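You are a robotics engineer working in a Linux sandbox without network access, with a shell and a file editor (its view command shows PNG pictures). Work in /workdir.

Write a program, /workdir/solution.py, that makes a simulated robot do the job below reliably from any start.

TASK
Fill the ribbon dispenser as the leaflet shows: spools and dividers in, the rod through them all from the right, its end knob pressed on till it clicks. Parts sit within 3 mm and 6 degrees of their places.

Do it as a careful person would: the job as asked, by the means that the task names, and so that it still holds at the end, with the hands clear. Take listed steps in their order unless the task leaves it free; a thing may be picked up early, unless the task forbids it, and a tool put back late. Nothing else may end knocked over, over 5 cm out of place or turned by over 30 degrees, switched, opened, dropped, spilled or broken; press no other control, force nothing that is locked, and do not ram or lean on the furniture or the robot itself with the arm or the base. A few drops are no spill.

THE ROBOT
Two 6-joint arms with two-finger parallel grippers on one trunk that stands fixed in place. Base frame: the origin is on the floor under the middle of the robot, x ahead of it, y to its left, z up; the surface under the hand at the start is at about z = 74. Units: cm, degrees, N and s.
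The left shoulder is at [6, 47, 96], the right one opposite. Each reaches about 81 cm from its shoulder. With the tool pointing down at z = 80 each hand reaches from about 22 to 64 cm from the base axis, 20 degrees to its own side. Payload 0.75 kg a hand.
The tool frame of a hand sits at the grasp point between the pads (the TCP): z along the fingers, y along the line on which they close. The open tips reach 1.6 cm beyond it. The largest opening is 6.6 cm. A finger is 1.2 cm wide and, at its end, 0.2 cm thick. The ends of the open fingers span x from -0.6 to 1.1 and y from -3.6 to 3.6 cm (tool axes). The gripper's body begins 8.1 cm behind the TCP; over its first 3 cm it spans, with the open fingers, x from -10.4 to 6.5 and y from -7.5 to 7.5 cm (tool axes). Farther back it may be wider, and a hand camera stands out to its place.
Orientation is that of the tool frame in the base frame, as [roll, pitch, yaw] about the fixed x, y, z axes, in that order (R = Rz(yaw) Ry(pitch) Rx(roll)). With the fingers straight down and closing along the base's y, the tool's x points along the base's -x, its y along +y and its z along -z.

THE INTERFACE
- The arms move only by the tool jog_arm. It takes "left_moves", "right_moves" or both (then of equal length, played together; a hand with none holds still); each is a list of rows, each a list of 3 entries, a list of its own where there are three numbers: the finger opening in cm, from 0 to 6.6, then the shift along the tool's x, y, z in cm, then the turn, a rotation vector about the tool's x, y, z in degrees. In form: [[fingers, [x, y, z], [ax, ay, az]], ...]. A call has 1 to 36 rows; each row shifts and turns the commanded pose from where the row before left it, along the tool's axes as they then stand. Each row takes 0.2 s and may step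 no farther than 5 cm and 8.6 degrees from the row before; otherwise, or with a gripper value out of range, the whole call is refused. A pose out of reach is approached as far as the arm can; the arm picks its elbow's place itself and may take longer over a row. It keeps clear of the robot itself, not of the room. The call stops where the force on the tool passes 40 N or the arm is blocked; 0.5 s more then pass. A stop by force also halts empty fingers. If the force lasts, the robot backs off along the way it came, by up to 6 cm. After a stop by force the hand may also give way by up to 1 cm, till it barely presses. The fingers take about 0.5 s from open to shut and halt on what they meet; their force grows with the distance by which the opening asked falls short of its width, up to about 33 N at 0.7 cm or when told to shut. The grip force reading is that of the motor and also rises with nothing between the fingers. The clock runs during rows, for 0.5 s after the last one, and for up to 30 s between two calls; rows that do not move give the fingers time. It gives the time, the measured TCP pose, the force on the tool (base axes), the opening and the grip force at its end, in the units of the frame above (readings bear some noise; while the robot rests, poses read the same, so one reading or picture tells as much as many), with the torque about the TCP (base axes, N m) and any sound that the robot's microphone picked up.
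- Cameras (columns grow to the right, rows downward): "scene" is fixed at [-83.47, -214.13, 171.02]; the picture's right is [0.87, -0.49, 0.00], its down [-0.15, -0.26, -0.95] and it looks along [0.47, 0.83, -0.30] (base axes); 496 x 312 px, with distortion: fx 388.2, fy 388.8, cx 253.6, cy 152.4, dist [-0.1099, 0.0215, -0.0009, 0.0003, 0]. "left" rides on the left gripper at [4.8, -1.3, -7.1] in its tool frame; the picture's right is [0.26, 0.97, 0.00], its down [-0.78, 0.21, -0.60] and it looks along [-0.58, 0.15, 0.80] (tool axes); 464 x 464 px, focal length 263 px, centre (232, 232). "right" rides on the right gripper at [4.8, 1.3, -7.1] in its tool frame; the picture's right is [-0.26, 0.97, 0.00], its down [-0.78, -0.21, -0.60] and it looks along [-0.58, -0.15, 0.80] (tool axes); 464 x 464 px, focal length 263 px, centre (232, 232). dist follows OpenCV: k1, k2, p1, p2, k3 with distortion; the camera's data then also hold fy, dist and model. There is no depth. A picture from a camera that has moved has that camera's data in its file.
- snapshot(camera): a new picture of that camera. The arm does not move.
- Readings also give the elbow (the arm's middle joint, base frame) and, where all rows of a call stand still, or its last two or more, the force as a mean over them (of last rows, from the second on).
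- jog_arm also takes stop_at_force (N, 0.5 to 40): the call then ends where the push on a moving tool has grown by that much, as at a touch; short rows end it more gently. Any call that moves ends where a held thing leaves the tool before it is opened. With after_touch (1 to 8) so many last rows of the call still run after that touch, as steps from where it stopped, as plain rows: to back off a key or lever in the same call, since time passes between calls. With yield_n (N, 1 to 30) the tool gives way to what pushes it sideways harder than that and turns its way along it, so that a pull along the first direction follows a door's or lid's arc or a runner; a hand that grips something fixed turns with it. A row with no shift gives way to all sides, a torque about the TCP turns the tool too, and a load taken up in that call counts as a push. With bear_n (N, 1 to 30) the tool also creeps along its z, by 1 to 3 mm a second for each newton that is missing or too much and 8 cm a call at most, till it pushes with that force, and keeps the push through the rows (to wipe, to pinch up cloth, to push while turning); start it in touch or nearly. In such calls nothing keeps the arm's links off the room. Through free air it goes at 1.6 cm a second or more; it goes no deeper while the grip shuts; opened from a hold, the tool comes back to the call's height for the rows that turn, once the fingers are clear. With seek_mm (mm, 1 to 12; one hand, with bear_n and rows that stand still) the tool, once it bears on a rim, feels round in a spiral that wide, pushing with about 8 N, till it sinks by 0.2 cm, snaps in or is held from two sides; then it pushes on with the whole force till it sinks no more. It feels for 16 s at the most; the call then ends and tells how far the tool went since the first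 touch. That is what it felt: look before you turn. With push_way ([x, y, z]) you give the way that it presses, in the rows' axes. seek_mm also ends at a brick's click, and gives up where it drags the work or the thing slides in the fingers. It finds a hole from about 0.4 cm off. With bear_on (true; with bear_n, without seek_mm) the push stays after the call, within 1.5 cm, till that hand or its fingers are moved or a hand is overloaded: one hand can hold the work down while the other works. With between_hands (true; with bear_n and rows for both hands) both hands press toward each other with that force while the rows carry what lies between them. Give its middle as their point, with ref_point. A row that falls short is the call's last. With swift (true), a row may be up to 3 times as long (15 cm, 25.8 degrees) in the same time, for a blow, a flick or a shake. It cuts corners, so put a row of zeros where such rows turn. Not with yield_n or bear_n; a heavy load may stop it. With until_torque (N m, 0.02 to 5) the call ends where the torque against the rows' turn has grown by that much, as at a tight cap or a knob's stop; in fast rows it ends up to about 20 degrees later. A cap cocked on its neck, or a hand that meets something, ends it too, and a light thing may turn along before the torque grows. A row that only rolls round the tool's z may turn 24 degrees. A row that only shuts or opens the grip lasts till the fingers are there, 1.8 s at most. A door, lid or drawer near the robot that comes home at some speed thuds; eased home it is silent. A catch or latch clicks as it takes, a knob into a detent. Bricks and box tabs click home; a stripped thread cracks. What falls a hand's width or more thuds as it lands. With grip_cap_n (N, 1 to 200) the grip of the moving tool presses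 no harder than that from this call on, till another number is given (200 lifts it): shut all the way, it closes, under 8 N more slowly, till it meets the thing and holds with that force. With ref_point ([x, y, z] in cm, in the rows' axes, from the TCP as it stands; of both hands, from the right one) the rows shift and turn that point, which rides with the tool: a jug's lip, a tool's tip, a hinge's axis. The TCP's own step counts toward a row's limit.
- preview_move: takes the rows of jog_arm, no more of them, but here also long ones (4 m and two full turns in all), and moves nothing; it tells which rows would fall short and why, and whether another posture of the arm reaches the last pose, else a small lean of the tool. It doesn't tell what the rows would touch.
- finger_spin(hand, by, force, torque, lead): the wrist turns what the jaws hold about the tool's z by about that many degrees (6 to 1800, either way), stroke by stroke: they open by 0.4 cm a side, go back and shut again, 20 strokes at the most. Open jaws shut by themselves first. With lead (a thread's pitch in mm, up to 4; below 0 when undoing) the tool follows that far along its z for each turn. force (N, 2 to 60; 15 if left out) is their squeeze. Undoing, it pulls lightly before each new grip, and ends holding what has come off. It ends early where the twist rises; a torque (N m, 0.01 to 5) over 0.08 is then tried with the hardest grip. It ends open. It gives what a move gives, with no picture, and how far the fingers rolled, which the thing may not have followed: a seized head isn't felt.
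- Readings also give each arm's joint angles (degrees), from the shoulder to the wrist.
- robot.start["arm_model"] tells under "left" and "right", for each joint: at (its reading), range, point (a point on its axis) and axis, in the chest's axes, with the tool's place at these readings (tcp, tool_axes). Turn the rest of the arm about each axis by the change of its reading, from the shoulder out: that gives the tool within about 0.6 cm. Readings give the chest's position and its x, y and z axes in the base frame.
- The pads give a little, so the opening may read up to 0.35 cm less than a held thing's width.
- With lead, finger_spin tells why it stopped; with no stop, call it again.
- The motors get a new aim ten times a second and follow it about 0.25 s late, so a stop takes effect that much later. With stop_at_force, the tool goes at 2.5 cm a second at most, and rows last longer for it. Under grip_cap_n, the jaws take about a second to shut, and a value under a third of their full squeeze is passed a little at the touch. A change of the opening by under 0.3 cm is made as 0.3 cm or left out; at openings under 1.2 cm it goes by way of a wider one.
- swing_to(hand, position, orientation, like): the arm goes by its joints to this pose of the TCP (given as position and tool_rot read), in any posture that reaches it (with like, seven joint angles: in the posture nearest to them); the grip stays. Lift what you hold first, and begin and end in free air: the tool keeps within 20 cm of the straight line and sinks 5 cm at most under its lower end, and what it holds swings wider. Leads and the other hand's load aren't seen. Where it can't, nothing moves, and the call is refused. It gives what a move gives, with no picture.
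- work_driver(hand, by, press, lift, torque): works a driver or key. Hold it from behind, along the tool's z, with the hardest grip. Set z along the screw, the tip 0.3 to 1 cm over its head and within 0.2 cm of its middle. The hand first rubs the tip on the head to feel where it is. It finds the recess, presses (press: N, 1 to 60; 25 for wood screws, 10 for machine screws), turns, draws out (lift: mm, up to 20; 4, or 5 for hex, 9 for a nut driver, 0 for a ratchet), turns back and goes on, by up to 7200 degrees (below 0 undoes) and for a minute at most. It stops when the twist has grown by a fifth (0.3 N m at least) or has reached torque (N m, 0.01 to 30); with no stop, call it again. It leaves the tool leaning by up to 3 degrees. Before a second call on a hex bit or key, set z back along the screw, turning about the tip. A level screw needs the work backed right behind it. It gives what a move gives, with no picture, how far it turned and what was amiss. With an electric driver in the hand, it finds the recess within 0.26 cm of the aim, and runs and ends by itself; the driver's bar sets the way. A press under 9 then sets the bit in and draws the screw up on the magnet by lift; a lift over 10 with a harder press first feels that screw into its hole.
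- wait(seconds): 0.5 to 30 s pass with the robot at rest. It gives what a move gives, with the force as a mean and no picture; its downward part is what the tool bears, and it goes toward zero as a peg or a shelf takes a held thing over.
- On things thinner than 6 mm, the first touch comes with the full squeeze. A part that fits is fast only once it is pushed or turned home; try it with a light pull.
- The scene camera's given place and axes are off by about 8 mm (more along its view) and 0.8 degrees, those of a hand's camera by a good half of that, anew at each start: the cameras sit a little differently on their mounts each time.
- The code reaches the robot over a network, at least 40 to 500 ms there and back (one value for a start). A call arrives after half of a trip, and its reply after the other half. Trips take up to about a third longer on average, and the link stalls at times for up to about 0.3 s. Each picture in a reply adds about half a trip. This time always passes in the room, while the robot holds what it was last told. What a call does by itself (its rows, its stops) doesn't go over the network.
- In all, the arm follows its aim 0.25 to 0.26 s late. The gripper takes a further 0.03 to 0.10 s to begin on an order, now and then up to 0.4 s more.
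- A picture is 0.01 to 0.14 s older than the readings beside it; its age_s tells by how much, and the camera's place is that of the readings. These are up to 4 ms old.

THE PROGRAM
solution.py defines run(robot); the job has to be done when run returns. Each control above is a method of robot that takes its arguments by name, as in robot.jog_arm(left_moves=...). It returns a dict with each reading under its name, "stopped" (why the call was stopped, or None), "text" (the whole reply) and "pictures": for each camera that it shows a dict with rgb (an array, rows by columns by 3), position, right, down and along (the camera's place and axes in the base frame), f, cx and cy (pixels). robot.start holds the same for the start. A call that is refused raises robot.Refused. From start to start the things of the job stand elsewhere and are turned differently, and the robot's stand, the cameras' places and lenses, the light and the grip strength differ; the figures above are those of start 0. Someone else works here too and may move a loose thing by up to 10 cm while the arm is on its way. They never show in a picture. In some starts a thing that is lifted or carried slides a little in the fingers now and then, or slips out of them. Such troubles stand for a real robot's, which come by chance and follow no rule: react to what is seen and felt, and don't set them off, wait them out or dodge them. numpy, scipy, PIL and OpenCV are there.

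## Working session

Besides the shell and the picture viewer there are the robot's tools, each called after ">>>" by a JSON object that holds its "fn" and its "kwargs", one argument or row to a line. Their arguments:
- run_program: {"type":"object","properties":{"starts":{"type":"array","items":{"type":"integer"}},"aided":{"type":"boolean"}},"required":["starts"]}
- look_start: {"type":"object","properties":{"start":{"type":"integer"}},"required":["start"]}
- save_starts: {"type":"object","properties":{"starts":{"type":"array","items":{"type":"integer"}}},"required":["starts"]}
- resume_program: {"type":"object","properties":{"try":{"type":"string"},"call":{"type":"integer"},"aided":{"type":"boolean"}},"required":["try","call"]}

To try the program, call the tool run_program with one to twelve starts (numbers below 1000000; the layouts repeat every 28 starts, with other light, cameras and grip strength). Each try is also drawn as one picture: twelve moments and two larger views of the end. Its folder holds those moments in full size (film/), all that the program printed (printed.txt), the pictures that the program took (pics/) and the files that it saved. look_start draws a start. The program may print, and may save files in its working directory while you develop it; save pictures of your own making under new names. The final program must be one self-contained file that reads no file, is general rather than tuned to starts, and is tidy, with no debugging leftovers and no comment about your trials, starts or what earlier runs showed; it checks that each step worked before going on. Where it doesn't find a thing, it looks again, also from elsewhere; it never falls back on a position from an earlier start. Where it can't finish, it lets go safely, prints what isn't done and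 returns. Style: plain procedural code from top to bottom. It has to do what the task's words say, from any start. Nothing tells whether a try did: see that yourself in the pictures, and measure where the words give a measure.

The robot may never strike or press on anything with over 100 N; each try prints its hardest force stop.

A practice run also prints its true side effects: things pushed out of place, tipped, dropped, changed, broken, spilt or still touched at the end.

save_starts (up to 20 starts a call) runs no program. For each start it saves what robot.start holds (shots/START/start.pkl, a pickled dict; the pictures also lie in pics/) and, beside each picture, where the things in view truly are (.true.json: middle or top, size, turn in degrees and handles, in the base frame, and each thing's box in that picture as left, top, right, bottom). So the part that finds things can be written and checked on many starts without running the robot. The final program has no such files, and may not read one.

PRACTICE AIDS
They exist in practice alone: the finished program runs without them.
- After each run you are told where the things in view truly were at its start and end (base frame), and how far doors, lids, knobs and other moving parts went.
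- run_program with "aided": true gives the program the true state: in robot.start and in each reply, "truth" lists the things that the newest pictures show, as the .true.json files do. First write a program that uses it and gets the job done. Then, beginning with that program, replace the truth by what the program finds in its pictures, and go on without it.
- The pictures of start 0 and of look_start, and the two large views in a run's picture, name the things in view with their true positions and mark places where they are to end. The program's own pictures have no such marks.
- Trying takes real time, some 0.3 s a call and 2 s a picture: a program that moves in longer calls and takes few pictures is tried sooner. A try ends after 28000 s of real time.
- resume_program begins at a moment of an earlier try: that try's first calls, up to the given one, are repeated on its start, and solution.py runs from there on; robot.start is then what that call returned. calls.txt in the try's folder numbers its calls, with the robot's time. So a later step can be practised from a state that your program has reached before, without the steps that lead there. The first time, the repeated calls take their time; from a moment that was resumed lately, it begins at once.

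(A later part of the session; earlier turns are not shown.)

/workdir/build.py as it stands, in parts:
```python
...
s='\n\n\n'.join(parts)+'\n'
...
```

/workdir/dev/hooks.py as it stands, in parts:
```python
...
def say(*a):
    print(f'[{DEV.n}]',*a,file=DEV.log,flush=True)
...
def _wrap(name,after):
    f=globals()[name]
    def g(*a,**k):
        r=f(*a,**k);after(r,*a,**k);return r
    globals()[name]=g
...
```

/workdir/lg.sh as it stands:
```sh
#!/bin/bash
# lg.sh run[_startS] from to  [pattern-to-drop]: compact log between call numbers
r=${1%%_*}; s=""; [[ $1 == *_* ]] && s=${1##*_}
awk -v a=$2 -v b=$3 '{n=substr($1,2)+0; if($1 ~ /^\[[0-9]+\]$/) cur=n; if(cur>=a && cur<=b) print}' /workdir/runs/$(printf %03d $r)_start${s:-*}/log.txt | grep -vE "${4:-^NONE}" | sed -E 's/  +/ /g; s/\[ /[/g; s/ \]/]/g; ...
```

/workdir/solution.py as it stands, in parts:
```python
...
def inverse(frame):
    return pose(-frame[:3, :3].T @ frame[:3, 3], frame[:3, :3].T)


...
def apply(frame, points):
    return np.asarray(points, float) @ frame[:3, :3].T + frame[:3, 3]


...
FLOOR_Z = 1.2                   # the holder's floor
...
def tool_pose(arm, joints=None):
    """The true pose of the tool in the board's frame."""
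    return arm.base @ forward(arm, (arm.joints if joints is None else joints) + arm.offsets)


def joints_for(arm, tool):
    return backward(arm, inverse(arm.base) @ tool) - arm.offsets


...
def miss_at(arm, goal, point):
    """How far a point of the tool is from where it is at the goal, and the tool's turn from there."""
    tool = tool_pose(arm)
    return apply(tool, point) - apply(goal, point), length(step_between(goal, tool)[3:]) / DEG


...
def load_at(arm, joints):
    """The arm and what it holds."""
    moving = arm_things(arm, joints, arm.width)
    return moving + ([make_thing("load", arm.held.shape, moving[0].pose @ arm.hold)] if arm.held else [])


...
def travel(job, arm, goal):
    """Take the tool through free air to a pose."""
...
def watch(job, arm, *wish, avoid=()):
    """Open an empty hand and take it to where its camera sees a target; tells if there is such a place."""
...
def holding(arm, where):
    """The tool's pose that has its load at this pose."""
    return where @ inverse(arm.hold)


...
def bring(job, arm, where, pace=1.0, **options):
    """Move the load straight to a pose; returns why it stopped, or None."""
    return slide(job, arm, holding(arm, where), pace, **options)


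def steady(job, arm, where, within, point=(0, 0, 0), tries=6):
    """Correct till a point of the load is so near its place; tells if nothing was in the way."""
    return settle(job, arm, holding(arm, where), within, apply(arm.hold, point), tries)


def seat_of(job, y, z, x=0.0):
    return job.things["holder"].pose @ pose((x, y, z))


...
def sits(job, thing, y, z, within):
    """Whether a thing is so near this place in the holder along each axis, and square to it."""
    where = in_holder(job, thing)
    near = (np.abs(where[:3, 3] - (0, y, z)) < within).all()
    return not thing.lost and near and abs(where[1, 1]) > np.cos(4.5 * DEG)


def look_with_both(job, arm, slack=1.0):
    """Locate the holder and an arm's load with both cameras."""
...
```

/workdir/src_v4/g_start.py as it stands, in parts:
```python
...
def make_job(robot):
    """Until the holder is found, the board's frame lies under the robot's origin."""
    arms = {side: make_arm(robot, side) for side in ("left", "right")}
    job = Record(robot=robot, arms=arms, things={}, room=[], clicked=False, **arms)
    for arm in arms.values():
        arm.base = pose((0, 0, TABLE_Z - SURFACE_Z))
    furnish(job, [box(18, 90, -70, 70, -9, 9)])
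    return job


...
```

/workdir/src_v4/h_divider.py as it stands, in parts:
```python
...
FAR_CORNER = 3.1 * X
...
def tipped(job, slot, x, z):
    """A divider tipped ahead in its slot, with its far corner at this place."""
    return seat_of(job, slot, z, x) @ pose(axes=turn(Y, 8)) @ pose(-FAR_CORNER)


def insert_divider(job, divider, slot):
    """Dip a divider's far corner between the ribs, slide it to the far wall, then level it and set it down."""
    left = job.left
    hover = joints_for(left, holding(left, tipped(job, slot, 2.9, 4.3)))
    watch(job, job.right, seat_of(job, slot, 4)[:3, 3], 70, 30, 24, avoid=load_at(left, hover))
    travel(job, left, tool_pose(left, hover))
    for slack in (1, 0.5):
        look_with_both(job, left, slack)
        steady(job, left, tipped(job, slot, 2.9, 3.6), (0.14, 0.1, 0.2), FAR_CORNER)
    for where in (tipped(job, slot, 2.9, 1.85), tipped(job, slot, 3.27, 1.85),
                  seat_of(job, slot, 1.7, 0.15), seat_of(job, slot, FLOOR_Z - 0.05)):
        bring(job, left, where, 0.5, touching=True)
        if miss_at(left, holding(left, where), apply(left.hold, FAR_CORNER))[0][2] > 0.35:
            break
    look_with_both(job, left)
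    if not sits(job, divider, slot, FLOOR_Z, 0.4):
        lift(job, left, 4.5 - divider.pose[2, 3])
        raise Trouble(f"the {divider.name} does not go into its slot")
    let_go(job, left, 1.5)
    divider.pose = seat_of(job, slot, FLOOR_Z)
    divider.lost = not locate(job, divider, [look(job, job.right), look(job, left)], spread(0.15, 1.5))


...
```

```bash
cd /workdir && python3 - <<'EOF'
p='src/h_divider.py';s=open(p).read()
old=s[s.index('def insert_divider'):s.index('    look_with_both(job, left)\n    if not sits(job, divider, slot, FLOOR_Z, 0.4)')]
new='''def guide_corner(job, where):
    """Move the left hand's divider to a pose; returns how far its far corner stays from there."""
    bring(job, job.left, where, 0.5, touching=True)
    return miss_at(job.left, holding(job.left, where), apply(job.left.hold, FAR_CORNER))[0]


def insert_divider(job, divider, slot):
    """Dip a divider's far corner between the ribs, slide it to the far wall, then level it and set it down.

    After a dip that lands on a rib or on the wall, the next one is aimed against the way that it drifted.
    """
    left, x, y = job.left, 2.78 - job.drift[0], slot - job.drift[1]
    hover = joints_for(left, holding(left, tipped(job, y, x, 4.3)))
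    watch(job, job.right, seat_of(job, slot, 4)[:3, 3], 70, 30, 24, avoid=load_at(left, hover))
    travel(job, left, tool_pose(left, hover))
    for slack in (1, 0.5):
        look_with_both(job, left, slack)
        steady(job, left, tipped(job, y, x, 3.6), (0.14, 0.1, 0.2), FAR_CORNER)
    miss = guide_corner(job, tipped(job, y, x, 1.85))
    job.drift = (job.drift + 0.4 * miss[:2]).clip(-0.1, 0.1) if miss[2] > 0.35 else np.zeros(2)
    for where in (tipped(job, slot, 3.32, 1.85), seat_of(job, slot, 1.7, 0.15), seat_of(job, slot, FLOOR_Z - 0.05)):
        if miss[2] <= 0.35:
            miss = guide_corner(job, where)
'''
open(p,'w').write(s.replace(old,new))
p='src/g_start.py';s=open(p).read()
open(p,'w').write(s.replace("clicked=False, **arms","clicked=False, drift=np.zeros(2), **arms"))
EOF
cat > dev/divonly.py <<'EOF'
class Enough(BaseException): pass
def before(job,step,th):
    if step is not place_divider: raise Enough
_run2=run
def run(robot):
    try: _run2(robot)
    except Enough: say('END')
DRAW=False
EOF
python3 build.py && awk 'length>120' solution.py | wc -l && python3 build.py dev/hooks.py dev/att.py dev/divonly.py
```

```text
2141 lines
unused: ['run']
0
2277 lines
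```

>>> {"fn": "run_program", "kwargs": {
  "starts": [125,112,130,107,66,39,52,123]
}}

```text
start 125: the program ran to its end; ended at 319 s after 190 calls; force stops 0; side effects: none; picture: runs/035_start125/film.png
truly, at the start (base frame, cm): red satin spool middle [64.8, 24.1, 76.5], turned 94.0 degrees; yellow satin spool middle [38.8, 32.2, 77.4], turned 161.0 degrees; green satin spool middle [54.1, 9.7, 77.4], turned -150.0 degrees; blue satin spool middle [42.4, 31.4, 77.4], turned 104.0 degrees; purple satin spool middle [44.3, 27.3, 77.4], turned 29.0 degrees; spool divider middle [50.5, -11.2, 78.8], turned -90.0 degrees; spool divider middle [50.5, -15.7, 78.8], turned -90.0 degrees; spool divider middle [50.5, -20.2, 78.8], turned -90.0 degrees; spool divider middle [50.5, -24.7, 78.8], turned -90.0 degrees; spool rod middle [32.6, -17.8, 76.9], turned 180.0 degrees; end knob middle [34.7, 19.3, 76.3], turned -133.0 degrees; ribbon holder middle [41.7, 3.8, 78.1], turned -90.0 degrees; ribbon dispenser board middle [41.7, 3.8, 75.5], turned -90.0 degrees
truly, at the end (base frame, cm): red satin spool middle [64.8, 24.1, 76.5], turned 94.0 degrees; yellow satin spool middle [38.8, 32.2, 77.4], turned 161.0 degrees; green satin spool middle [54.1, 9.7, 77.4], turned -150.0 degrees; blue satin spool middle [42.4, 31.4, 77.4], turned 104.0 degrees; purple satin spool middle [44.3, 27.3, 77.4], turned 29.0 degrees; spool divider middle [41.8, 8.6, 80.0], turned 90.0 degrees; spool divider middle [41.8, 5.5, 80.0], turned 90.0 degrees; spool divider middle [41.8, 2.3, 80.0], turned 90.0 degrees; spool divider middle [41.8, -0.9, 80.0], turned 90.0 degrees; spool rod middle [32.6, -17.8, 76.9], turned 180.0 degrees; end knob middle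 [34.7, 19.3, 76.3], turned -133.0 degrees; ribbon holder middle [41.8, 3.9, 78.1], turned -90.0 degrees; ribbon dispenser board middle [41.7, 3.8, 75.5], turned -90.0 degrees; leaflet middle [75.7, 3.0, 87.3], turned -84.0 degrees

start 112: the program ran to its end; ended at 311 s after 191 calls; force stops 0; side effects: none; picture: runs/035_start112/film.png
truly, at the start (base frame, cm): red satin spool middle [57.9, 38.8, 76.5], turned 104.0 degrees; yellow satin spool middle [38.7, 40.8, 77.6], turned -90.0 degrees; green satin spool middle [60.3, 30.8, 76.5], turned 167.0 degrees; blue satin spool middle [54.2, 43.9, 77.4], turned 61.0 degrees; purple satin spool middle [36.8, 37.1, 77.4], turned 7.0 degrees; spool divider middle [50.5, -6.2, 78.8], turned -90.0 degrees; spool divider middle [50.5, -10.7, 78.8], turned -90.0 degrees; spool divider middle [50.5, -15.2, 78.8], turned -90.0 degrees; spool divider middle [50.5, -19.7, 78.8], turned -90.0 degrees; spool rod middle [32.6, -12.8, 76.9], turned -180.0 degrees; ribbon holder middle [41.7, 8.8, 78.1], turned -90.0 degrees; ribbon dispenser board middle [41.7, 8.8, 75.5], turned -90.0 degrees; leaflet middle [68.1, 1.1, 87.3], turned -91.0 degrees
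truly, at the end (base frame, cm): red satin spool middle [57.9, 38.8, 76.5], turned 104.0 degrees; yellow satin spool middle [38.7, 40.8, 77.6], turned -90.0 degrees; green satin spool middle [60.3, 30.8, 76.5], turned 167.0 degrees; blue satin spool middle [54.2, 43.9, 77.4], turned 61.0 degrees; purple satin spool middle [36.8, 37.1, 77.4], turned 7.0 degrees; spool divider middle [41.8, 13.7, 80.0], turned 90.0 degrees; spool divider middle [41.8, 10.4, 80.0], turned 90.0 degrees; spool divider middle [41.8, 7.3, 80.0], turned 90.0 degrees; spool divider middle [41.8, 4.1, 80.0], turned 90.0 degrees; spool rod middle [32.6, -12.8, 76.9], turned -180.0 degrees; end knob middle [34.7, 24.3, 76.3], turned -87.0 degrees; ribbon holder middle [41.8, 8.9, 78.1], turned -90.0 degrees; ribbon dispenser board middle [41.7, 8.8, 75.5], turned -90.0 degrees; leaflet middle [68.1, 1.1, 87.3], turned -91.0 degrees

start 130: the program ran to its end; ended at 315 s after 186 calls; force stops 0; side effects: none; picture: runs/035_start130/film.png
truly, at the start (base frame, cm): red satin spool middle [58.3, 25.1, 77.4], turned -22.0 degrees; yellow satin spool middle [44.8, 31.5, 77.4], turned -85.0 degrees; green satin spool middle [58.1, 11.6, 77.4], turned -107.0 degrees; blue satin spool middle [64.3, 32.3, 76.5], turned -64.0 degrees; purple satin spool middle [43.7, 27.8, 77.6], turned -90.0 degrees; spool divider middle [55.5, -11.2, 78.8], turned -90.0 degrees; spool divider middle [55.5, -15.7, 78.8], turned -90.0 degrees; spool divider middle [55.5, -20.2, 78.8], turned -90.0 degrees; spool divider middle [55.5, -24.7, 78.8], turned -90.0 degrees; spool rod middle [37.6, -17.8, 76.9], turned -180.0 degrees; end knob middle [39.7, 19.3, 76.3], turned -90.0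 degrees; ribbon holder middle [46.7, 3.8, 78.1], turned -90.0 degrees; ribbon dispenser board middle [46.7, 3.8, 75.5], turned -90.0 degrees
truly, at the end (base frame, cm): red satin spool middle [58.3, 25.1, 77.4], turned -22.0 degrees; yellow satin spool middle [44.8, 31.5, 77.4], turned -85.0 degrees; green satin spool middle [58.1, 11.6, 77.4], turned -107.0 degrees; blue satin spool middle [64.3, 32.3, 76.5], turned -64.0 degrees; purple satin spool middle [43.7, 27.8, 77.6], turned -90.0 degrees; spool divider middle [46.7, 8.7, 80.0], turned 90.0 degrees; spool divider middle [46.8, 5.5, 80.0], turned 90.0 degrees; spool divider middle [46.8, 2.3, 80.0], turned 90.0 degrees; spool divider middle [46.8, -0.9, 80.0], turned 90.0 degrees; spool rod middle [37.6, -17.8, 76.9], turned -180.0 degrees; end knob middle [39.7, 19.3, 76.3], turned -90.0 degrees; ribbon holder middle [46.8, 3.9, 78.1], turned -90.0 degrees; ribbon dispenser board middle [46.7, 3.8, 75.5], turned -90.0 degrees; leaflet middle [76.8, 3.1, 87.3], turned -96.0 degrees

start 107: the program ran to its end; ended at 309 s after 190 calls; force stops 0; side effects: none; picture: runs/035_start107/film.png
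truly, at the start (base frame, cm): red satin spool middle [52.7, 30.2, 77.4], turned -114.0 degrees; yellow satin spool middle [38.7, 35.8, 77.6], turned -90.0 degrees; green satin spool middle [70.4, 19.2, 76.5], turned 99.0 degrees; blue satin spool middle [56.1, 43.0, 75.1], turned 99.0 degrees; purple satin spool middle [38.7, 27.8, 77.6], turned -90.0 degrees; spool divider middle [50.5, -11.2, 78.8], turned -90.0 degrees; spool divider middle [50.5, -15.7, 78.8], turned -90.0 degrees; spool divider middle [50.5, -20.2, 78.8], turned -90.0 degrees; spool divider middle [50.5, -24.7, 78.8], turned -90.0 degrees; spool rod middle [32.6, -17.8, 76.9], turned -180.0 degrees; end knob middle [34.7, 19.3, 76.3], turned -90.0 degrees; ribbon holder middle [41.7, 3.8, 78.1], turned -90.0 degrees; ribbon dispenser board middle [41.7, 3.8, 75.5], turned -90.0 degrees
truly, at the end (base frame, cm): red satin spool middle [52.7, 30.2, 77.4], turned -114.0 degrees; green satin spool middle [70.4, 19.2, 76.5], turned 99.0 degrees; blue satin spool middle [56.1, 43.0, 75.1], turned 99.0 degrees; spool divider middle [41.7, 8.7, 80.0], turned 90.0 degrees; spool divider middle [41.8, 5.5, 80.0], turned 90.0 degrees; spool divider middle [41.8, 2.3, 80.0], turned 90.0 degrees; spool divider middle [41.8, -1.0, 80.0], turned 90.0 degrees; spool rod middle [32.6, -17.8, 76.9], turned -180.0 degrees; end knob middle [34.7, 19.3, 76.3], turned -90.0 degrees; ribbon holder middle [41.8, 3.9, 78.1], turned -90.0 degrees; ribbon dispenser board middle [41.7, 3.8, 75.5], turned -90.0 degrees; leaflet middle [70.7, -9.1, 87.3], turned -77.0 degrees

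start 66: the program ran to its end; ended at 345 s after 198 calls; force stops 0; side effects: none; picture: runs/035_start66/film.png
truly, at the start (base frame, cm): red satin spool middle [44.2, 32.8, 77.6], turned -90.0 degrees; yellow satin spool middle [33.7, 40.8, 77.6], turned -90.0 degrees; green satin spool middle [49.1, 27.0, 77.4], turned 142.0 degrees; blue satin spool middle [53.6, 33.3, 75.1], turned -65.0 degrees; purple satin spool middle [33.7, 32.8, 77.6], turned -90.0 degrees; spool divider middle [45.5, -6.2, 78.8], turned -90.0 degrees; spool divider middle [45.5, -10.7, 78.8], turned -90.0 degrees; spool divider middle [45.5, -15.2, 78.8], turned -90.0 degrees; spool divider middle [45.5, -19.7, 78.8], turned -90.0 degrees; spool rod middle [27.6, -12.8, 76.9], turned -180.0 degrees; end knob middle [29.7, 24.3, 76.3], turned -90.0 degrees; ribbon holder middle [36.7, 8.8, 78.1], turned -90.0 degrees; ribbon dispenser board middle [36.7, 8.8, 75.5], turned -90.0 degrees; leaflet middle [67.2, 22.2, 87.3], turned -100.0 degrees
truly, at the end (base frame, cm): red satin spool middle [44.2, 32.8, 77.6], turned -90.0 degrees; yellow satin spool middle [33.7, 40.8, 77.6], turned -90.0 degrees; green satin spool middle [49.1, 27.1, 77.4], turned 142.0 degrees; blue satin spool middle [53.6, 33.3, 75.1], turned -65.0 degrees; purple satin spool middle [33.7, 32.8, 77.6], turned -90.0 degrees; spool divider middle [36.8, 13.8, 80.0], turned 90.0 degrees; spool divider middle [36.8, 10.5, 80.0], turned 90.0 degrees; spool divider middle [36.8, 7.3, 80.0], turned 90.0 degrees; spool divider middle [36.8, 4.1, 80.0], turned 90.0 degrees; spool rod middle [27.6, -12.8, 76.9], turned -180.0 degrees; end knob middle [29.7, 24.3, 76.3], turned -32.0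 degrees; ribbon holder middle [36.8, 8.9, 78.1], turned -90.0 degrees; ribbon dispenser board middle [36.7, 8.8, 75.5], turned -90.0 degrees; leaflet middle [67.2, 22.2, 87.3], turned -100.0 degrees

start 39: the program ran to its end; ended at 311 s after 195 calls; force stops 0; side effects: none; picture: runs/035_start39/film.png
truly, at the start (base frame, cm): red satin spool middle [57.5, 31.5, 77.4], turned 123.0 degrees; yellow satin spool middle [42.9, 39.5, 77.4], turned 71.0 degrees; green satin spool middle [55.1, 15.2, 77.4], turned 80.0 degrees; blue satin spool middle [75.7, 38.6, 76.5], turned -87.0 degrees; purple satin spool middle [49.2, 26.0, 77.4], turned -90.0 degrees; spool divider middle [55.5, -11.2, 78.8], turned -90.0 degrees; spool divider middle [55.5, -15.7, 78.8], turned -90.0 degrees; spool divider middle [55.5, -20.2, 78.8], turned -90.0 degrees; spool divider middle [55.5, -24.7, 78.8], turned -90.0 degrees; spool rod middle [37.6, -17.8, 76.9], turned -180.0 degrees; end knob middle [39.7, 19.3, 76.3], turned -57.0 degrees; ribbon holder middle [46.7, 3.8, 78.1], turned -90.0 degrees; ribbon dispenser board middle [46.7, 3.8, 75.5], turned -90.0 degrees; leaflet middle [78.4, 14.5, 87.3], turned -93.0 degrees
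truly, at the end (base frame, cm): red satin spool middle [57.5, 31.5, 77.4], turned 123.0 degrees; yellow satin spool middle [42.9, 39.5, 77.4], turned 71.0 degrees; green satin spool middle [55.1, 15.2, 77.4], turned 80.0 degrees; blue satin spool middle [75.7, 38.6, 76.5], turned -87.0 degrees; purple satin spool middle [49.2, 26.0, 77.4], turned -90.0 degrees; spool divider middle [46.8, 8.7, 80.0], turned 90.0 degrees; spool divider middle [46.8, 5.5, 80.0], turned 90.0 degrees; spool divider middle [46.8, 2.3, 80.0], turned 90.0 degrees; spool divider middle [46.8, -0.9, 80.0], turned 90.0 degrees; spool rod middle [37.6, -17.8, 76.9], turned -180.0 degrees; end knob middle [39.7, 19.3, 76.3], turned -9.0 degrees; ribbon holder middle [46.8, 3.9, 78.1], turned -90.0 degrees; ribbon dispenser board middle [46.7, 3.8, 75.5], turned -90.0 degrees; leaflet middle [78.4, 14.5, 87.3], turned -93.0 degrees

start 52: the program ran to its end; ended at 332 s after 193 calls; force stops 0; side effects: none; picture: runs/035_start52/film.png
truly, at the start (base frame, cm): red satin spool middle [58.2, 29.1, 76.5], turned 57.0 degrees; yellow satin spool middle [35.8, 43.8, 75.1], turned -56.0 degrees; green satin spool middle [48.1, 16.5, 77.4], turned 96.0 degrees; blue satin spool middle [50.6, 39.4, 77.4], turned 27.0 degrees; purple satin spool middle [38.1, 31.8, 77.4], turned 84.0 degrees; spool divider middle [50.5, -11.2, 78.8], turned -90.0 degrees; spool divider middle [50.5, -15.7, 78.8], turned -90.0 degrees; spool divider middle [50.5, -20.2, 78.8], turned -90.0 degrees; spool divider middle [50.5, -24.7, 78.8], turned -90.0 degrees; spool rod middle [32.6, -17.8, 76.9], turned -180.0 degrees; end knob middle [34.7, 19.3, 76.3], turned -90.0 degrees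; ribbon holder middle [41.7, 3.8, 78.1], turned -90.0 degrees; ribbon dispenser board middle [41.7, 3.8, 75.5], turned -90.0 degrees
truly, at the end (base frame, cm): red satin spool middle [58.2, 29.1, 76.5], turned 57.0 degrees; yellow satin spool middle [35.8, 43.8, 75.1], turned -56.0 degrees; green satin spool middle [48.1, 16.5, 77.4], turned 96.0 degrees; blue satin spool middle [50.6, 39.4, 77.4], turned 27.0 degrees; purple satin spool middle [38.1, 31.8, 77.4], turned 84.0 degrees; spool divider middle [41.8, 8.5, 80.0], turned 90.0 degrees; spool divider middle [41.8, 5.3, 80.0], turned 90.0 degrees; spool divider middle [41.8, 2.1, 80.0], turned 90.0 degrees; spool divider middle [41.8, -1.1, 80.0], turned 90.0 degrees; spool rod middle [32.6, -17.8, 76.9], turned -180.0 degrees; end knob middle [34.7, 19.3, 76.3], turned -3.0 degrees; ribbon holder middle [41.8, 3.7, 78.1], turned -90.0 degrees; ribbon dispenser board middle [41.7, 3.8, 75.5], turned -90.0 degrees; leaflet middle [77.1, -1.3, 87.3], turned -89.0 degrees
[53] Trouble: the divider 1 does not go into its slot

start 123: the program ran to its end; ended at 314 s after 192 calls; force stops 0; side effects: none; picture: runs/035_start123/film.png
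truly, at the start (base frame, cm): red satin spool middle [57.5, 31.5, 77.4], turned 123.0 degrees; yellow satin spool middle [42.9, 39.5, 77.4], turned 71.0 degrees; green satin spool middle [55.1, 15.2, 77.4], turned 80.0 degrees; blue satin spool middle [75.7, 38.6, 76.5], turned -87.0 degrees; purple satin spool middle [49.2, 26.0, 77.4], turned -90.0 degrees; spool divider middle [55.5, -11.2, 78.8], turned -90.0 degrees; spool divider middle [55.5, -15.7, 78.8], turned -90.0 degrees; spool divider middle [55.5, -20.2, 78.8], turned -90.0 degrees; spool divider middle [55.5, -24.7, 78.8], turned -90.0 degrees; spool rod middle [37.6, -17.8, 76.9], turned -180.0 degrees; end knob middle [39.7, 19.3, 76.3], turned -57.0 degrees; ribbon holder middle [46.7, 3.8, 78.1], turned -90.0 degrees; ribbon dispenser board middle [46.7, 3.8, 75.5], turned -90.0 degrees
truly, at the end (base frame, cm): red satin spool middle [57.5, 31.5, 77.4], turned 123.0 degrees; yellow satin spool middle [42.9, 39.5, 77.4], turned 71.0 degrees; green satin spool middle [55.1, 15.2, 77.4], turned 80.0 degrees; blue satin spool middle [75.7, 38.6, 76.5], turned -87.0 degrees; purple satin spool middle [49.2, 26.0, 77.4], turned -90.0 degrees; spool divider middle [46.8, 8.6, 80.0], turned 90.0 degrees; spool divider middle [46.8, 5.4, 80.0], turned 90.0 degrees; spool divider middle [46.8, 2.1, 80.0], turned 90.0 degrees; spool divider middle [46.8, -1.1, 80.0], turned 90.0 degrees; spool rod middle [37.6, -17.8, 76.9], turned -180.0 degrees; end knob middle [39.7, 19.3, 76.3], turned -57.0 degrees; ribbon holder middle [46.8, 3.8, 78.1], turned -90.0 degrees; ribbon dispenser board middle [46.7, 3.8, 75.5], turned -90.0 degrees; leaflet middle [78.4, 14.5, 87.3], turned -93.0 degrees
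```

```bash
cd /workdir && python3 dev/dips2.py 035; W=175 ./lg.sh 35_52 36 66 "locate holder|best_grips|look |checkpoint"
```

```text
33 dips; columns: corner x, y miss, z miss for dip | slide | level | down; blocked at stage [1, 0, 0, 0]
mean [ 2.84  0.02  0.07  3.08 -0.04 -0.05  3.18 -0.03 -0.04  3.17 -0.01  0.09]
sd   [0.09 0.09 0.23 0.04 0.06 0.12 0.04 0.07 0.12 0.05 0.07 0.07]
min  [ 2.69 -0.42 -0.25  3.   -0.14 -0.28  3.1  -0.16 -0.25  3.05 -0.18 -0.01]
max  [3.15 0.13 1.25 3.18 0.11 0.13 3.28 0.14 0.21 3.28 0.12 0.29]
lowest level x [3.1  3.12 3.13 3.13 3.15 3.15 3.16 3.16]
lowest slide x [3.   3.01 3.02 3.04 3.05 3.05 3.06 3.06]
[36] locate divider 1 True share 0.83 sup 115 step [-0.02 -0.03 -0.] [-0.21 0.17 -0.07] -> [-8.5 -2.02 4.24] r[-0.2 0.1 90.]
[37] left 8 rows w1.89 gf0.1 F[-3.3, 3.7, 0.1] 
[37] move left miss [0.03 -0.03 -0.02] 0.5 tip [-8.49 -1.15 9.61]
[38] left 2 rows w0.31 gf33.1 F[-1.8, 2.0, 1.1] 
[39] right 2 rows w1.92 gf0.0 F[-0.1, 0.7, 0.2] 
[40] right 8 rows w1.92 gf0.0 F[3.0, 3.0, -2.0] 
[40] move right miss [-0.06 0.02 -0.1] 0.2 tip [-8.58 -8.37 14.1]
[41] right 2 rows w6.6 gf0.1 F[-0.9, -0.3, 0.0] 
[42] right 7 rows w6.6 gf0.0 F[-3.8, -3.6, 0.5] 
[42] move right miss [-0.16 -0.18 -0.07] 0.4 tip [-2.19 -9. 13.64]
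[43] left 30 rows w0.31 gf32.8 F[-2.9, 4.1, 1.3] 
[43] move left miss [-0.32 0.25 -0.31] 0.9 tip [-0.69 5.05 9.92] load [-0.66 5.12 4.42] r[0.7 8.5 0.4]
[45] locate divider 1 True share 0.76 sup 186 step [-0.02 0.01 0.01] [-0. 0.18 0.] -> [-0.58 5.17 4.35] r[0.7 8.6 0.5]
[46] left 2 rows w0.31 gf32.8 F[-1.5, 1.1, 1.1] 
[46] move left miss [-0.11 0.05 -0.09] 0.7 tip [-0.51 4.85 9.43] load [-0.43 4.92 3.94] r[0.6 8.3 -0.1]
[47] left 2 rows w0.31 gf33.3 F[-0.9, 1.5, -0.2] 
[47] move left miss [-0.01 0.04 0.01] 0.4 tip [-0.41 4.84 9.53] load [-0.29 4.88 4.04] r[0.4 7.9 0.2]
[49] locate divider 1 True share 0.74 sup 181 step [-0. -0. -0.02] [-0.03 0.17 -0.12] -> [-0.26 4.85 4.] r[0.2 8. 0.3]
[50] left 7 rows w0.31 gf33.0 F[-5.5, 3.2, 11.5] 
[50] move left miss [0.25 -0.42 1.25] 1.2 tip [-0.13 4.38 9.01] load [0.07 4.34 3.53] r[-0.5 6.9 -0.4]
[52] locate divider 1 True share 0.74 sup 178 step [-0.01 0.01 -0.07] [-1.18 -0.05 -0.09] -> [0.05 4.42 3.52] r[0.3 6.8 0.5]
[53] left 2 rows w0.31 gf33.3 F[0.3, 1.3, -3.1] 
[53] move left miss [-0.17 0.17 -0.6] 1.0 tip [-0.3 4.53 9.32] load [-0.19 4.65 3.9] r[1. 7.5 0.6]
[53] Trouble: the divider 1 does not go into its slot 
[54] left 5 rows w0.31 gf33.4 F[1.1, -4.0, -3.0] 
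[54] move left miss [-0. 0.07 -0.22] 0.5 tip [-0.42 4.97 9.94] load [-0.39 5.01 4.51] r[0.2 8.3 0.2]
[56] locate divider 1 True share 0.75 sup 183 step [0.03 -0.02 0.03] [0.98 -1.48 0.] -> [-0.24 4.91 4.43] r[-0.7 6.8 -0.5]
[57] left 2 rows w0.31 gf32.6 F[-2.9, 3.7, 0.7] 
[57] move left miss [-0.02 0.1 0.01] 0.2 tip [-0.43 5.02 9.51] load [-0.36 5. 4.05] r[-0.2 7.9 -0.1]
[59] locate divider 1 True share 0.74 sup 186 step [-0.03 0.01 -0.04] [0.07 -0.09 0.06] -> [-0.31 4.99 4.04] r[-0.2 7.8 -0.2]
[60] left 7 rows w0.31 gf32.8 F[-0.8, 2.0, 1.9] 
[60] move left miss [0.05 -0.01 0.19] 0.3 tip [-0.35 4.9 7.89] load [-0.27 4.9 2.47] r[-0.1 7.8 -0.1]
[61] left 2 rows w0.31 gf33.3 F[-6.7, 7.5, 4.3] 
[61] move left miss [-0.29 -0.11 0.07] 0.1 tip [-0.05 4.7 7.77] load [0.01 4.71 2.35] r[0. 8. -0.2]
[62] left 6 rows w0.31 gf32.8 F[-5.2, 3.0, 5.8] 
[62] move left miss [-0.1 -0.14 0.14] 0.2 tip [-0.71 4.67 7.19] load [0.12 4.69 1.84] r[0.1 -0.2 -0.2]
[63] left 2 rows w0.31 gf32.8 F[-2.8, 0.6, 3.1] 
[63] move left miss [0.05 -0.18 0.25] 0.4 tip [-0.72 4.63 6.76] load [0.12 4.62 1.4] r[-0.1 -0.3 -0.3]
[65] locate divider 1 True share 0.75 sup 121 step [-0.03 0.04 0.] [-0.55 1.28 0.62] -> [0.04 4.77 1.35] r[0.6 0.9 -0.3]
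[66] left 2 rows w1.52 gf0.1 F[-0.2, -0.9, 0.3] 
```

```bash
cd /workdir && cp -r src src_v5 && python3 - <<'EOF'
p='src/h_divider.py';s=open(p).read()
old=s[s.index('def guide_corner'):s.index('    look_with_both(job, left)\n    if not sits(job, divider, slot, FLOOR_Z, 0.4)')]
new='''def guide_corner(job, where, touching):
    """Move the left hand's divider to a pose; returns how far its far corner stays from there."""
    bring(job, job.left, where, 0.5, touching=touching)
    return miss_at(job.left, holding(job.left, where), apply(job.left.hold, FAR_CORNER))[0]


def insert_divider(job, divider, slot):
    """Dip a divider's far corner between the ribs, slide it to the far wall, then level it and set it down.

    A joint that turns round throws the corner off, so the way down is begun anew till it runs true.
    """
    left = job.left
    hover = joints_for(left, holding(left, tipped(job, slot, 2.8, 4.5)))
    watch(job, job.right, seat_of(job, slot, 4)[:3, 3], 70, 30, 24, avoid=load_at(left, hover))
    travel(job, left, tool_pose(left, hover))
    for slack in (1, 0.5):
        look_with_both(job, left, slack)
        steady(job, left, tipped(job, slot, 2.8, 4.5), (0.14, 0.1, 0.2), FAR_CORNER)
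    for _ in range(4):
        if np.abs(guide_corner(job, tipped(job, slot, 2.8, 3.6), touching=False)[:2]).max() < 0.11:
            break
        bring(job, left, tipped(job, slot, 2.8, 4.5), 0.5)
    for where in (tipped(job, slot, 2.8, 1.85), tipped(job, slot, 3.32, 1.85),
                  seat_of(job, slot, 1.7, 0.15), seat_of(job, slot, FLOOR_Z - 0.05)):
        if guide_corner(job, where, touching=True)[2] > 0.35:
            break
'''
open(p,'w').write(s.replace(old,new))
p='src/g_start.py';s=open(p).read()
open(p,'w').write(s.replace("clicked=False, drift=np.zeros(2), **arms","clicked=False, **arms"))
EOF
cat >> dev/divonly.py <<'EOF'
def _gc(r,job,where,touching): say('CORNER',int(touching),round(float(apply(inverse(job.things['holder'].pose)@where,FAR_CORNER)[2]),2),*np.round(r,3))
_wrap('guide_corner',_gc)
EOF
python3 build.py && awk 'length>120' solution.py | wc -l && python3 build.py dev/hooks.py dev/att.py dev/divonly.py
```

```text
2144 lines
unused: ['run']
0
2282 lines
```

>>> {"fn": "run_program", "kwargs": {
  "starts": [125,52,112,107,66,39,113,117]
}}

```text
start 125: the program ran to its end; ended at 337 s after 203 calls; force stops 0; side effects: none; picture: runs/036_start125/film.png
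truly, at the start (base frame, cm): red satin spool middle [64.8, 24.1, 76.5], turned 94.0 degrees; yellow satin spool middle [38.8, 32.2, 77.4], turned 161.0 degrees; green satin spool middle [54.1, 9.7, 77.4], turned -150.0 degrees; blue satin spool middle [42.4, 31.4, 77.4], turned 104.0 degrees; purple satin spool middle [44.3, 27.3, 77.4], turned 29.0 degrees; spool divider middle [50.5, -11.2, 78.8], turned -90.0 degrees; spool divider middle [50.5, -15.7, 78.8], turned -90.0 degrees; spool divider middle [50.5, -20.2, 78.8], turned -90.0 degrees; spool divider middle [50.5, -24.7, 78.8], turned -90.0 degrees; spool rod middle [32.6, -17.8, 76.9], turned 180.0 degrees; end knob middle [34.7, 19.3, 76.3], turned -133.0 degrees; ribbon holder middle [41.7, 3.8, 78.1], turned -90.0 degrees; ribbon dispenser board middle [41.7, 3.8, 75.5], turned -90.0 degrees
truly, at the end (base frame, cm): red satin spool middle [64.8, 24.1, 76.5], turned 94.0 degrees; yellow satin spool middle [38.8, 32.2, 77.4], turned 161.0 degrees; green satin spool middle [54.1, 9.7, 77.4], turned -150.0 degrees; blue satin spool middle [42.4, 31.4, 77.4], turned 104.0 degrees; purple satin spool middle [44.3, 27.3, 77.4], turned 29.0 degrees; spool divider middle [41.8, 8.7, 80.0], turned 90.0 degrees; spool divider middle [41.8, 5.4, 80.0], turned 90.0 degrees; spool divider middle [41.8, 2.3, 80.0], turned 90.0 degrees; spool divider middle [41.8, -1.0, 80.0], turned 90.0 degrees; spool rod middle [32.6, -17.8, 76.9], turned 180.0 degrees; end knob middle [34.7, 19.3, 76.3], turned -133.0 degrees; ribbon holder middle [41.8, 3.9, 78.1], turned -90.0 degrees; ribbon dispenser board middle [41.7, 3.8, 75.5], turned -90.0 degrees; leaflet middle [75.7, 3.0, 87.3], turned -84.0 degrees

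start 52: the program ran to its end; ended at 449 s after 231 calls; force stops 0; side effects: none; picture: runs/036_start52/film.png
truly, at the start (base frame, cm): red satin spool middle [58.2, 29.1, 76.5], turned 57.0 degrees; yellow satin spool middle [35.8, 43.8, 75.1], turned -56.0 degrees; green satin spool middle [48.1, 16.5, 77.4], turned 96.0 degrees; blue satin spool middle [50.6, 39.4, 77.4], turned 27.0 degrees; purple satin spool middle [38.1, 31.8, 77.4], turned 84.0 degrees; spool divider middle [50.5, -11.2, 78.8], turned -90.0 degrees; spool divider middle [50.5, -15.7, 78.8], turned -90.0 degrees; spool divider middle [50.5, -20.2, 78.8], turned -90.0 degrees; spool divider middle [50.5, -24.7, 78.8], turned -90.0 degrees; spool rod middle [32.6, -17.8, 76.9], turned -180.0 degrees; end knob middle [34.7, 19.3, 76.3], turned -90.0 degrees; ribbon holder middle [41.7, 3.8, 78.1], turned -90.0 degrees; ribbon dispenser board middle [41.7, 3.8, 75.5], turned -90.0 degrees
truly, at the end (base frame, cm): red satin spool middle [58.2, 29.1, 76.5], turned 57.0 degrees; yellow satin spool middle [35.8, 43.8, 75.1], turned -56.0 degrees; green satin spool middle [48.1, 16.5, 77.4], turned 96.0 degrees; blue satin spool middle [50.6, 39.4, 77.4], turned 27.0 degrees; purple satin spool middle [38.1, 31.8, 77.4], turned 84.0 degrees; spool divider middle [41.8, 8.6, 80.0], turned 90.0 degrees; spool divider middle [41.8, 5.3, 80.0], turned 90.0 degrees; spool divider middle [41.8, 2.2, 80.0], turned 90.0 degrees; spool divider middle [41.8, -1.1, 80.0], turned 90.0 degrees; spool rod middle [32.6, -17.9, 76.9], turned -180.0 degrees; end knob middle [34.7, 19.3, 76.3], turned -90.0 degrees; ribbon holder middle [41.8, 3.7, 78.1], turned -90.0 degrees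; ribbon dispenser board middle [41.7, 3.8, 75.5], turned -90.0 degrees; leaflet middle [77.1, -1.3, 87.3], turned -89.0 degrees
[76] Trouble: the divider 2 slipped out of the right hand [-8.53 -2.68  4.05] r[ 0.7  1.3 89.4]

start 112: the program ran to its end; ended at 319 s after 194 calls; force stops 0; side effects: none; picture: runs/036_start112/film.png
truly, at the start (base frame, cm): red satin spool middle [57.9, 38.8, 76.5], turned 104.0 degrees; yellow satin spool middle [38.7, 40.8, 77.6], turned -90.0 degrees; green satin spool middle [60.3, 30.8, 76.5], turned 167.0 degrees; blue satin spool middle [54.2, 43.9, 77.4], turned 61.0 degrees; purple satin spool middle [36.8, 37.1, 77.4], turned 7.0 degrees; spool divider middle [50.5, -6.2, 78.8], turned -90.0 degrees; spool divider middle [50.5, -10.7, 78.8], turned -90.0 degrees; spool divider middle [50.5, -15.2, 78.8], turned -90.0 degrees; spool divider middle [50.5, -19.7, 78.8], turned -90.0 degrees; spool rod middle [32.6, -12.8, 76.9], turned -180.0 degrees; ribbon holder middle [41.7, 8.8, 78.1], turned -90.0 degrees; ribbon dispenser board middle [41.7, 8.8, 75.5], turned -90.0 degrees; leaflet middle [68.1, 1.1, 87.3], turned -91.0 degrees
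truly, at the end (base frame, cm): red satin spool middle [57.9, 38.8, 76.5], turned 104.0 degrees; yellow satin spool middle [38.7, 40.8, 77.6], turned -90.0 degrees; green satin spool middle [60.3, 30.8, 76.5], turned 167.0 degrees; blue satin spool middle [54.2, 43.9, 77.4], turned 61.0 degrees; purple satin spool middle [36.8, 37.1, 77.4], turned 7.0 degrees; spool divider middle [41.8, 13.7, 80.0], turned 90.0 degrees; spool divider middle [41.8, 10.5, 80.0], turned 90.0 degrees; spool divider middle [41.8, 7.2, 80.0], turned 90.0 degrees; spool divider middle [41.8, 4.1, 80.0], turned 90.0 degrees; spool rod middle [32.6, -12.8, 76.9], turned -180.0 degrees; end knob middle [34.7, 24.3, 76.3], turned -87.0 degrees; ribbon holder middle [41.8, 8.9, 78.1], turned -90.0 degrees; ribbon dispenser board middle [41.7, 8.8, 75.5], turned -90.0 degrees; leaflet middle [68.1, 1.1, 87.3], turned -91.0 degrees

start 107: the program ran to its end; ended at 324 s after 200 calls; force stops 0; side effects: none; picture: runs/036_start107/film.png
truly, at the start (base frame, cm): red satin spool middle [52.7, 30.2, 77.4], turned -114.0 degrees; yellow satin spool middle [38.7, 35.8, 77.6], turned -90.0 degrees; green satin spool middle [70.4, 19.2, 76.5], turned 99.0 degrees; blue satin spool middle [56.1, 43.0, 75.1], turned 99.0 degrees; purple satin spool middle [38.7, 27.8, 77.6], turned -90.0 degrees; spool divider middle [50.5, -11.2, 78.8], turned -90.0 degrees; spool divider middle [50.5, -15.7, 78.8], turned -90.0 degrees; spool divider middle [50.5, -20.2, 78.8], turned -90.0 degrees; spool divider middle [50.5, -24.7, 78.8], turned -90.0 degrees; spool rod middle [32.6, -17.8, 76.9], turned -180.0 degrees; end knob middle [34.7, 19.3, 76.3], turned -90.0 degrees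; ribbon holder middle [41.7, 3.8, 78.1], turned -90.0 degrees; ribbon dispenser board middle [41.7, 3.8, 75.5], turned -90.0 degrees
truly, at the end (base frame, cm): red satin spool middle [52.7, 30.2, 77.4], turned -114.0 degrees; green satin spool middle [70.4, 19.2, 76.5], turned 99.0 degrees; blue satin spool middle [56.1, 43.0, 75.1], turned 99.0 degrees; spool divider middle [41.8, 8.7, 80.0], turned 90.0 degrees; spool divider middle [41.8, 5.4, 80.0], turned 90.0 degrees; spool divider middle [41.8, 2.3, 80.0], turned 90.0 degrees; spool divider middle [41.8, -0.9, 80.0], turned 90.0 degrees; spool rod middle [32.6, -17.8, 76.9], turned -180.0 degrees; end knob middle [34.7, 19.3, 76.3], turned -90.0 degrees; ribbon holder middle [41.8, 3.9, 78.1], turned -90.0 degrees; ribbon dispenser board middle [41.7, 3.8, 75.5], turned -90.0 degrees; leaflet middle [70.7, -9.1, 87.3], turned -77.0 degrees

start 66: the program ran to its end; ended at 366 s after 212 calls; force stops 0; side effects: none; picture: runs/036_start66/film.png
truly, at the start (base frame, cm): red satin spool middle [44.2, 32.8, 77.6], turned -90.0 degrees; yellow satin spool middle [33.7, 40.8, 77.6], turned -90.0 degrees; green satin spool middle [49.1, 27.0, 77.4], turned 142.0 degrees; blue satin spool middle [53.6, 33.3, 75.1], turned -65.0 degrees; purple satin spool middle [33.7, 32.8, 77.6], turned -90.0 degrees; spool divider middle [45.5, -6.2, 78.8], turned -90.0 degrees; spool divider middle [45.5, -10.7, 78.8], turned -90.0 degrees; spool divider middle [45.5, -15.2, 78.8], turned -90.0 degrees; spool divider middle [45.5, -19.7, 78.8], turned -90.0 degrees; spool rod middle [27.6, -12.8, 76.9], turned -180.0 degrees; end knob middle [29.7, 24.3, 76.3], turned -90.0 degrees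; ribbon holder middle [36.7, 8.8, 78.1], turned -90.0 degrees; ribbon dispenser board middle [36.7, 8.8, 75.5], turned -90.0 degrees; leaflet middle [67.2, 22.2, 87.3], turned -100.0 degrees
truly, at the end (base frame, cm): red satin spool middle [44.2, 32.8, 77.6], turned -90.0 degrees; yellow satin spool middle [33.7, 40.8, 77.6], turned -90.0 degrees; green satin spool middle [49.1, 27.0, 77.4], turned 142.0 degrees; blue satin spool middle [53.6, 33.3, 75.1], turned -65.0 degrees; purple satin spool middle [33.7, 32.8, 77.6], turned -90.0 degrees; spool divider middle [36.8, 13.7, 80.0], turned 90.0 degrees; spool divider middle [36.8, 10.5, 80.0], turned 90.0 degrees; spool divider middle [36.8, 7.2, 80.0], turned 90.0 degrees; spool divider middle [36.8, 4.1, 80.0], turned 90.0 degrees; spool rod middle [27.6, -12.8, 76.9], turned -180.0 degrees; end knob middle [29.7, 24.3, 76.3], turned -90.0 degrees; ribbon holder middle [36.8, 8.9, 78.1], turned -90.0 degrees; ribbon dispenser board middle [36.7, 8.8, 75.5], turned -90.0 degrees; leaflet middle [67.2, 22.2, 87.3], turned -100.0 degrees

start 39: the program ran to its end; ended at 315 s after 195 calls; force stops 0; side effects: none; picture: runs/036_start39/film.png
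truly, at the start (base frame, cm): red satin spool middle [57.5, 31.5, 77.4], turned 123.0 degrees; yellow satin spool middle [42.9, 39.5, 77.4], turned 71.0 degrees; green satin spool middle [55.1, 15.2, 77.4], turned 80.0 degrees; blue satin spool middle [75.7, 38.6, 76.5], turned -87.0 degrees; purple satin spool middle [49.2, 26.0, 77.4], turned -90.0 degrees; spool divider middle [55.5, -11.2, 78.8], turned -90.0 degrees; spool divider middle [55.5, -15.7, 78.8], turned -90.0 degrees; spool divider middle [55.5, -20.2, 78.8], turned -90.0 degrees; spool divider middle [55.5, -24.7, 78.8], turned -90.0 degrees; spool rod middle [37.6, -17.8, 76.9], turned -180.0 degrees; end knob middle [39.7, 19.3, 76.3], turned -57.0 degrees; ribbon holder middle [46.7, 3.8, 78.1], turned -90.0 degrees; ribbon dispenser board middle [46.7, 3.8, 75.5], turned -90.0 degrees; leaflet middle [78.4, 14.5, 87.3], turned -93.0 degrees
truly, at the end (base frame, cm): red satin spool middle [57.5, 31.5, 77.4], turned 123.0 degrees; yellow satin spool middle [42.9, 39.5, 77.4], turned 71.0 degrees; green satin spool middle [55.1, 15.2, 77.4], turned 80.0 degrees; blue satin spool middle [75.7, 38.6, 76.5], turned -87.0 degrees; purple satin spool middle [49.2, 26.0, 77.4], turned -90.0 degrees; spool divider middle [46.8, 8.7, 80.0], turned 90.0 degrees; spool divider middle [46.8, 5.5, 80.0], turned 90.0 degrees; spool divider middle [46.8, 2.3, 80.0], turned 90.0 degrees; spool divider middle [46.8, -0.9, 80.0], turned 90.0 degrees; spool rod middle [37.6, -17.8, 76.9], turned -180.0 degrees; end knob middle [39.7, 19.3, 76.3], turned -57.0 degrees; ribbon holder middle [46.8, 3.9, 78.1], turned -90.0 degrees; ribbon dispenser board middle [46.7, 3.8, 75.5], turned -90.0 degrees; leaflet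 middle [78.4, 14.5, 87.3], turned -93.0 degrees

start 113: the program ran to its end; ended at 316 s after 193 calls; force stops 0; side effects: none; picture: runs/036_start113/film.png
truly, at the start (base frame, cm): red satin spool middle [58.7, 28.4, 76.5], turned 4.0 degrees; yellow satin spool middle [38.4, 39.3, 77.4], turned -119.0 degrees; green satin spool middle [52.9, 17.1, 77.4], turned 149.0 degrees; blue satin spool middle [56.0, 43.4, 75.1], turned 139.0 degrees; purple satin spool middle [45.1, 31.1, 77.4], turned -107.0 degrees; spool divider middle [50.5, -11.2, 78.8], turned -90.0 degrees; spool divider middle [50.5, -15.7, 78.8], turned -90.0 degrees; spool divider middle [50.5, -20.2, 78.8], turned -90.0 degrees; spool divider middle [50.5, -24.7, 78.8], turned -90.0 degrees; spool rod middle [32.6, -17.8, 76.9], turned -180.0 degrees; end knob middle [34.7, 19.3, 76.3], turned -90.0 degrees; ribbon holder middle [41.7, 3.8, 78.1], turned -90.0 degrees; ribbon dispenser board middle [41.7, 3.8, 75.5], turned -90.0 degrees
truly, at the end (base frame, cm): red satin spool middle [58.7, 28.4, 76.5], turned 4.0 degrees; yellow satin spool middle [38.4, 39.3, 77.4], turned -119.0 degrees; green satin spool middle [52.9, 17.1, 77.4], turned 149.0 degrees; blue satin spool middle [56.0, 43.4, 75.1], turned 139.0 degrees; purple satin spool middle [45.1, 31.1, 77.4], turned -107.0 degrees; spool divider middle [41.7, 8.7, 80.0], turned 90.0 degrees; spool divider middle [41.8, 5.4, 80.0], turned 90.0 degrees; spool divider middle [41.8, 2.3, 80.0], turned 90.0 degrees; spool divider middle [41.7, -0.9, 80.0], turned 90.0 degrees; spool rod middle [32.6, -17.8, 76.9], turned -180.0 degrees; end knob middle [34.7, 19.3, 76.3], turned -11.0 degrees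; ribbon holder middle [41.8, 3.9, 78.1], turned -90.0 degrees; ribbon dispenser board middle [41.7, 3.8, 75.5], turned -90.0 degrees; leaflet middle [73.5, 1.5, 87.3], turned -94.0 degrees

start 117: the program ran to its end; ended at 409 s after 194 calls; force stops 0; side effects: none; picture: runs/036_start117/film.png
truly, at the start (base frame, cm): red satin spool middle [55.3, 29.3, 77.3], turned 103.0 degrees; yellow satin spool middle [37.1, 32.9, 77.4], turned 100.0 degrees; green satin spool middle [62.3, 10.4, 76.5], turned 91.0 degrees; blue satin spool middle [59.1, 32.4, 75.1], turned -67.0 degrees; purple satin spool middle [42.9, 25.7, 77.4], turned 121.0 degrees; spool divider middle [50.5, -11.2, 78.8], turned -90.0 degrees; spool divider middle [50.5, -15.7, 78.8], turned -90.0 degrees; spool divider middle [50.5, -20.2, 78.8], turned -90.0 degrees; spool divider middle [50.5, -24.7, 78.8], turned -90.0 degrees; spool rod middle [32.6, -17.8, 76.9], turned -180.0 degrees; end knob middle [34.7, 19.3, 76.3], turned -72.0 degrees; ribbon holder middle [41.7, 3.8, 78.1], turned -90.0 degrees; ribbon dispenser board middle [41.7, 3.8, 75.5], turned -90.0 degrees; leaflet middle [73.6, -1.1, 87.3], turned -91.0 degrees
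truly, at the end (base frame, cm): red satin spool middle [55.3, 29.3, 77.3], turned 103.0 degrees; yellow satin spool middle [37.1, 32.9, 77.4], turned 100.0 degrees; green satin spool middle [62.3, 10.4, 76.5], turned 91.0 degrees; blue satin spool middle [59.1, 32.4, 75.1], turned -67.0 degrees; purple satin spool middle [42.9, 25.7, 77.4], turned 121.0 degrees; spool divider middle [41.8, 8.6, 80.0], turned 90.0 degrees; spool divider middle [41.8, 5.4, 80.0], turned 90.0 degrees; spool divider middle [41.8, 2.2, 80.0], turned 90.0 degrees; spool divider middle [41.8, -1.0, 80.0], turned 90.0 degrees; spool rod middle [32.6, -17.8, 76.9], turned -180.0 degrees; end knob middle [34.7, 19.3, 76.3], turned -72.0 degrees; ribbon holder middle [41.8, 3.8, 78.1], turned -90.0 degrees; ribbon dispenser board middle [41.7, 3.8, 75.5], turned -90.0 degrees; leaflet middle [73.6, -1.1, 87.3], turned -91.0 degrees
```

```bash
cd /workdir && python3 - <<'EOF'
import glob,numpy as np
np.set_printoptions(precision=2,suppress=True)
first=[];last=[];dip=[];n=[]
for f in sorted(glob.glob('runs/036*/log.txt')):
    cur=[];out=[]
    for l in open(f):
        if 'CORNER' not in l: continue
        v=[float(x) for x in l.split('CORNER')[1].split()]
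        if v[0]==0: cur.append(v[2:])
        elif cur:
            first.append(cur[0]);last.append(cur[-1]);dip.append(v[2:]);n.append(len(cur))
            if len(cur)>1: print(f[5:17],[np.round(c[:2],2).tolist() for c in cur],'dip',np.round(v[2:],2))
            cur=[]
for nm,a in (('first descent',first),('last descent',last),('dip',dip)):
    a=np.array(a);print(nm,len(a),'mean',a.mean(0),'sd',a.std(0),'min',a.min(0),'max',a.max(0))
print(np.bincount(n))
EOF
```

```text
036_start107 [[-0.13, 0.02], [-0.13, 0.14], [-0.07, 0.19], [0.04, 0.06]] dip [ 0.02 -0.06  0.12]
036_start112 [[0.02, 0.14], [0.04, -0.02]] dip [0.02 0.01 0.01]
036_start113 [[0.03, -0.23], [0.16, -0.13], [-0.0, -0.07]] dip [-0.01  0.09 -0.08]
036_start125 [[-0.02, 0.15], [0.06, 0.06]] dip [ 0.13 -0.01  0.07]
036_start125 [[0.05, 0.13], [0.0, 0.01]] dip [-0.07  0.2  -0.16]
036_start39/ [[0.08, 0.18], [0.06, 0.06]] dip [0.09 0.05 0.16]
036_start52/ [[0.02, -0.17], [0.01, -0.22], [0.07, -0.08]] dip [ 0.04 -0.02  0.16]
036_start66/ [[-0.02, 0.2], [0.07, 0.23], [0.06, 0.08]] dip [0.04 0.02 0.03]
036_start66/ [[0.02, 0.14], [-0.01, 0.08]] dip [0.02 0.1  0.02]
036_start66/ [[-0.07, 0.47], [0.06, 0.13], [-0.04, 0.28], [0.04, 0.0]] dip [0.05 0.06 0.02]
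first descent 32 mean [ 0.01  0.05 -0.  ] sd [0.05 0.12 0.14] min [-0.13 -0.23 -0.31] max [0.09 0.47 0.21]
last descent 32 mean [0.02 0.03 0.03] sd [0.04 0.06 0.13] min [-0.08 -0.1  -0.31] max [0.09 0.11 0.28]
dip 32 mean [0.03 0.03 0.03] sd [0.05 0.07 0.11] min [-0.1  -0.16 -0.23] max [0.13 0.2  0.3 ]
[ 0 22  5  3  2]
```

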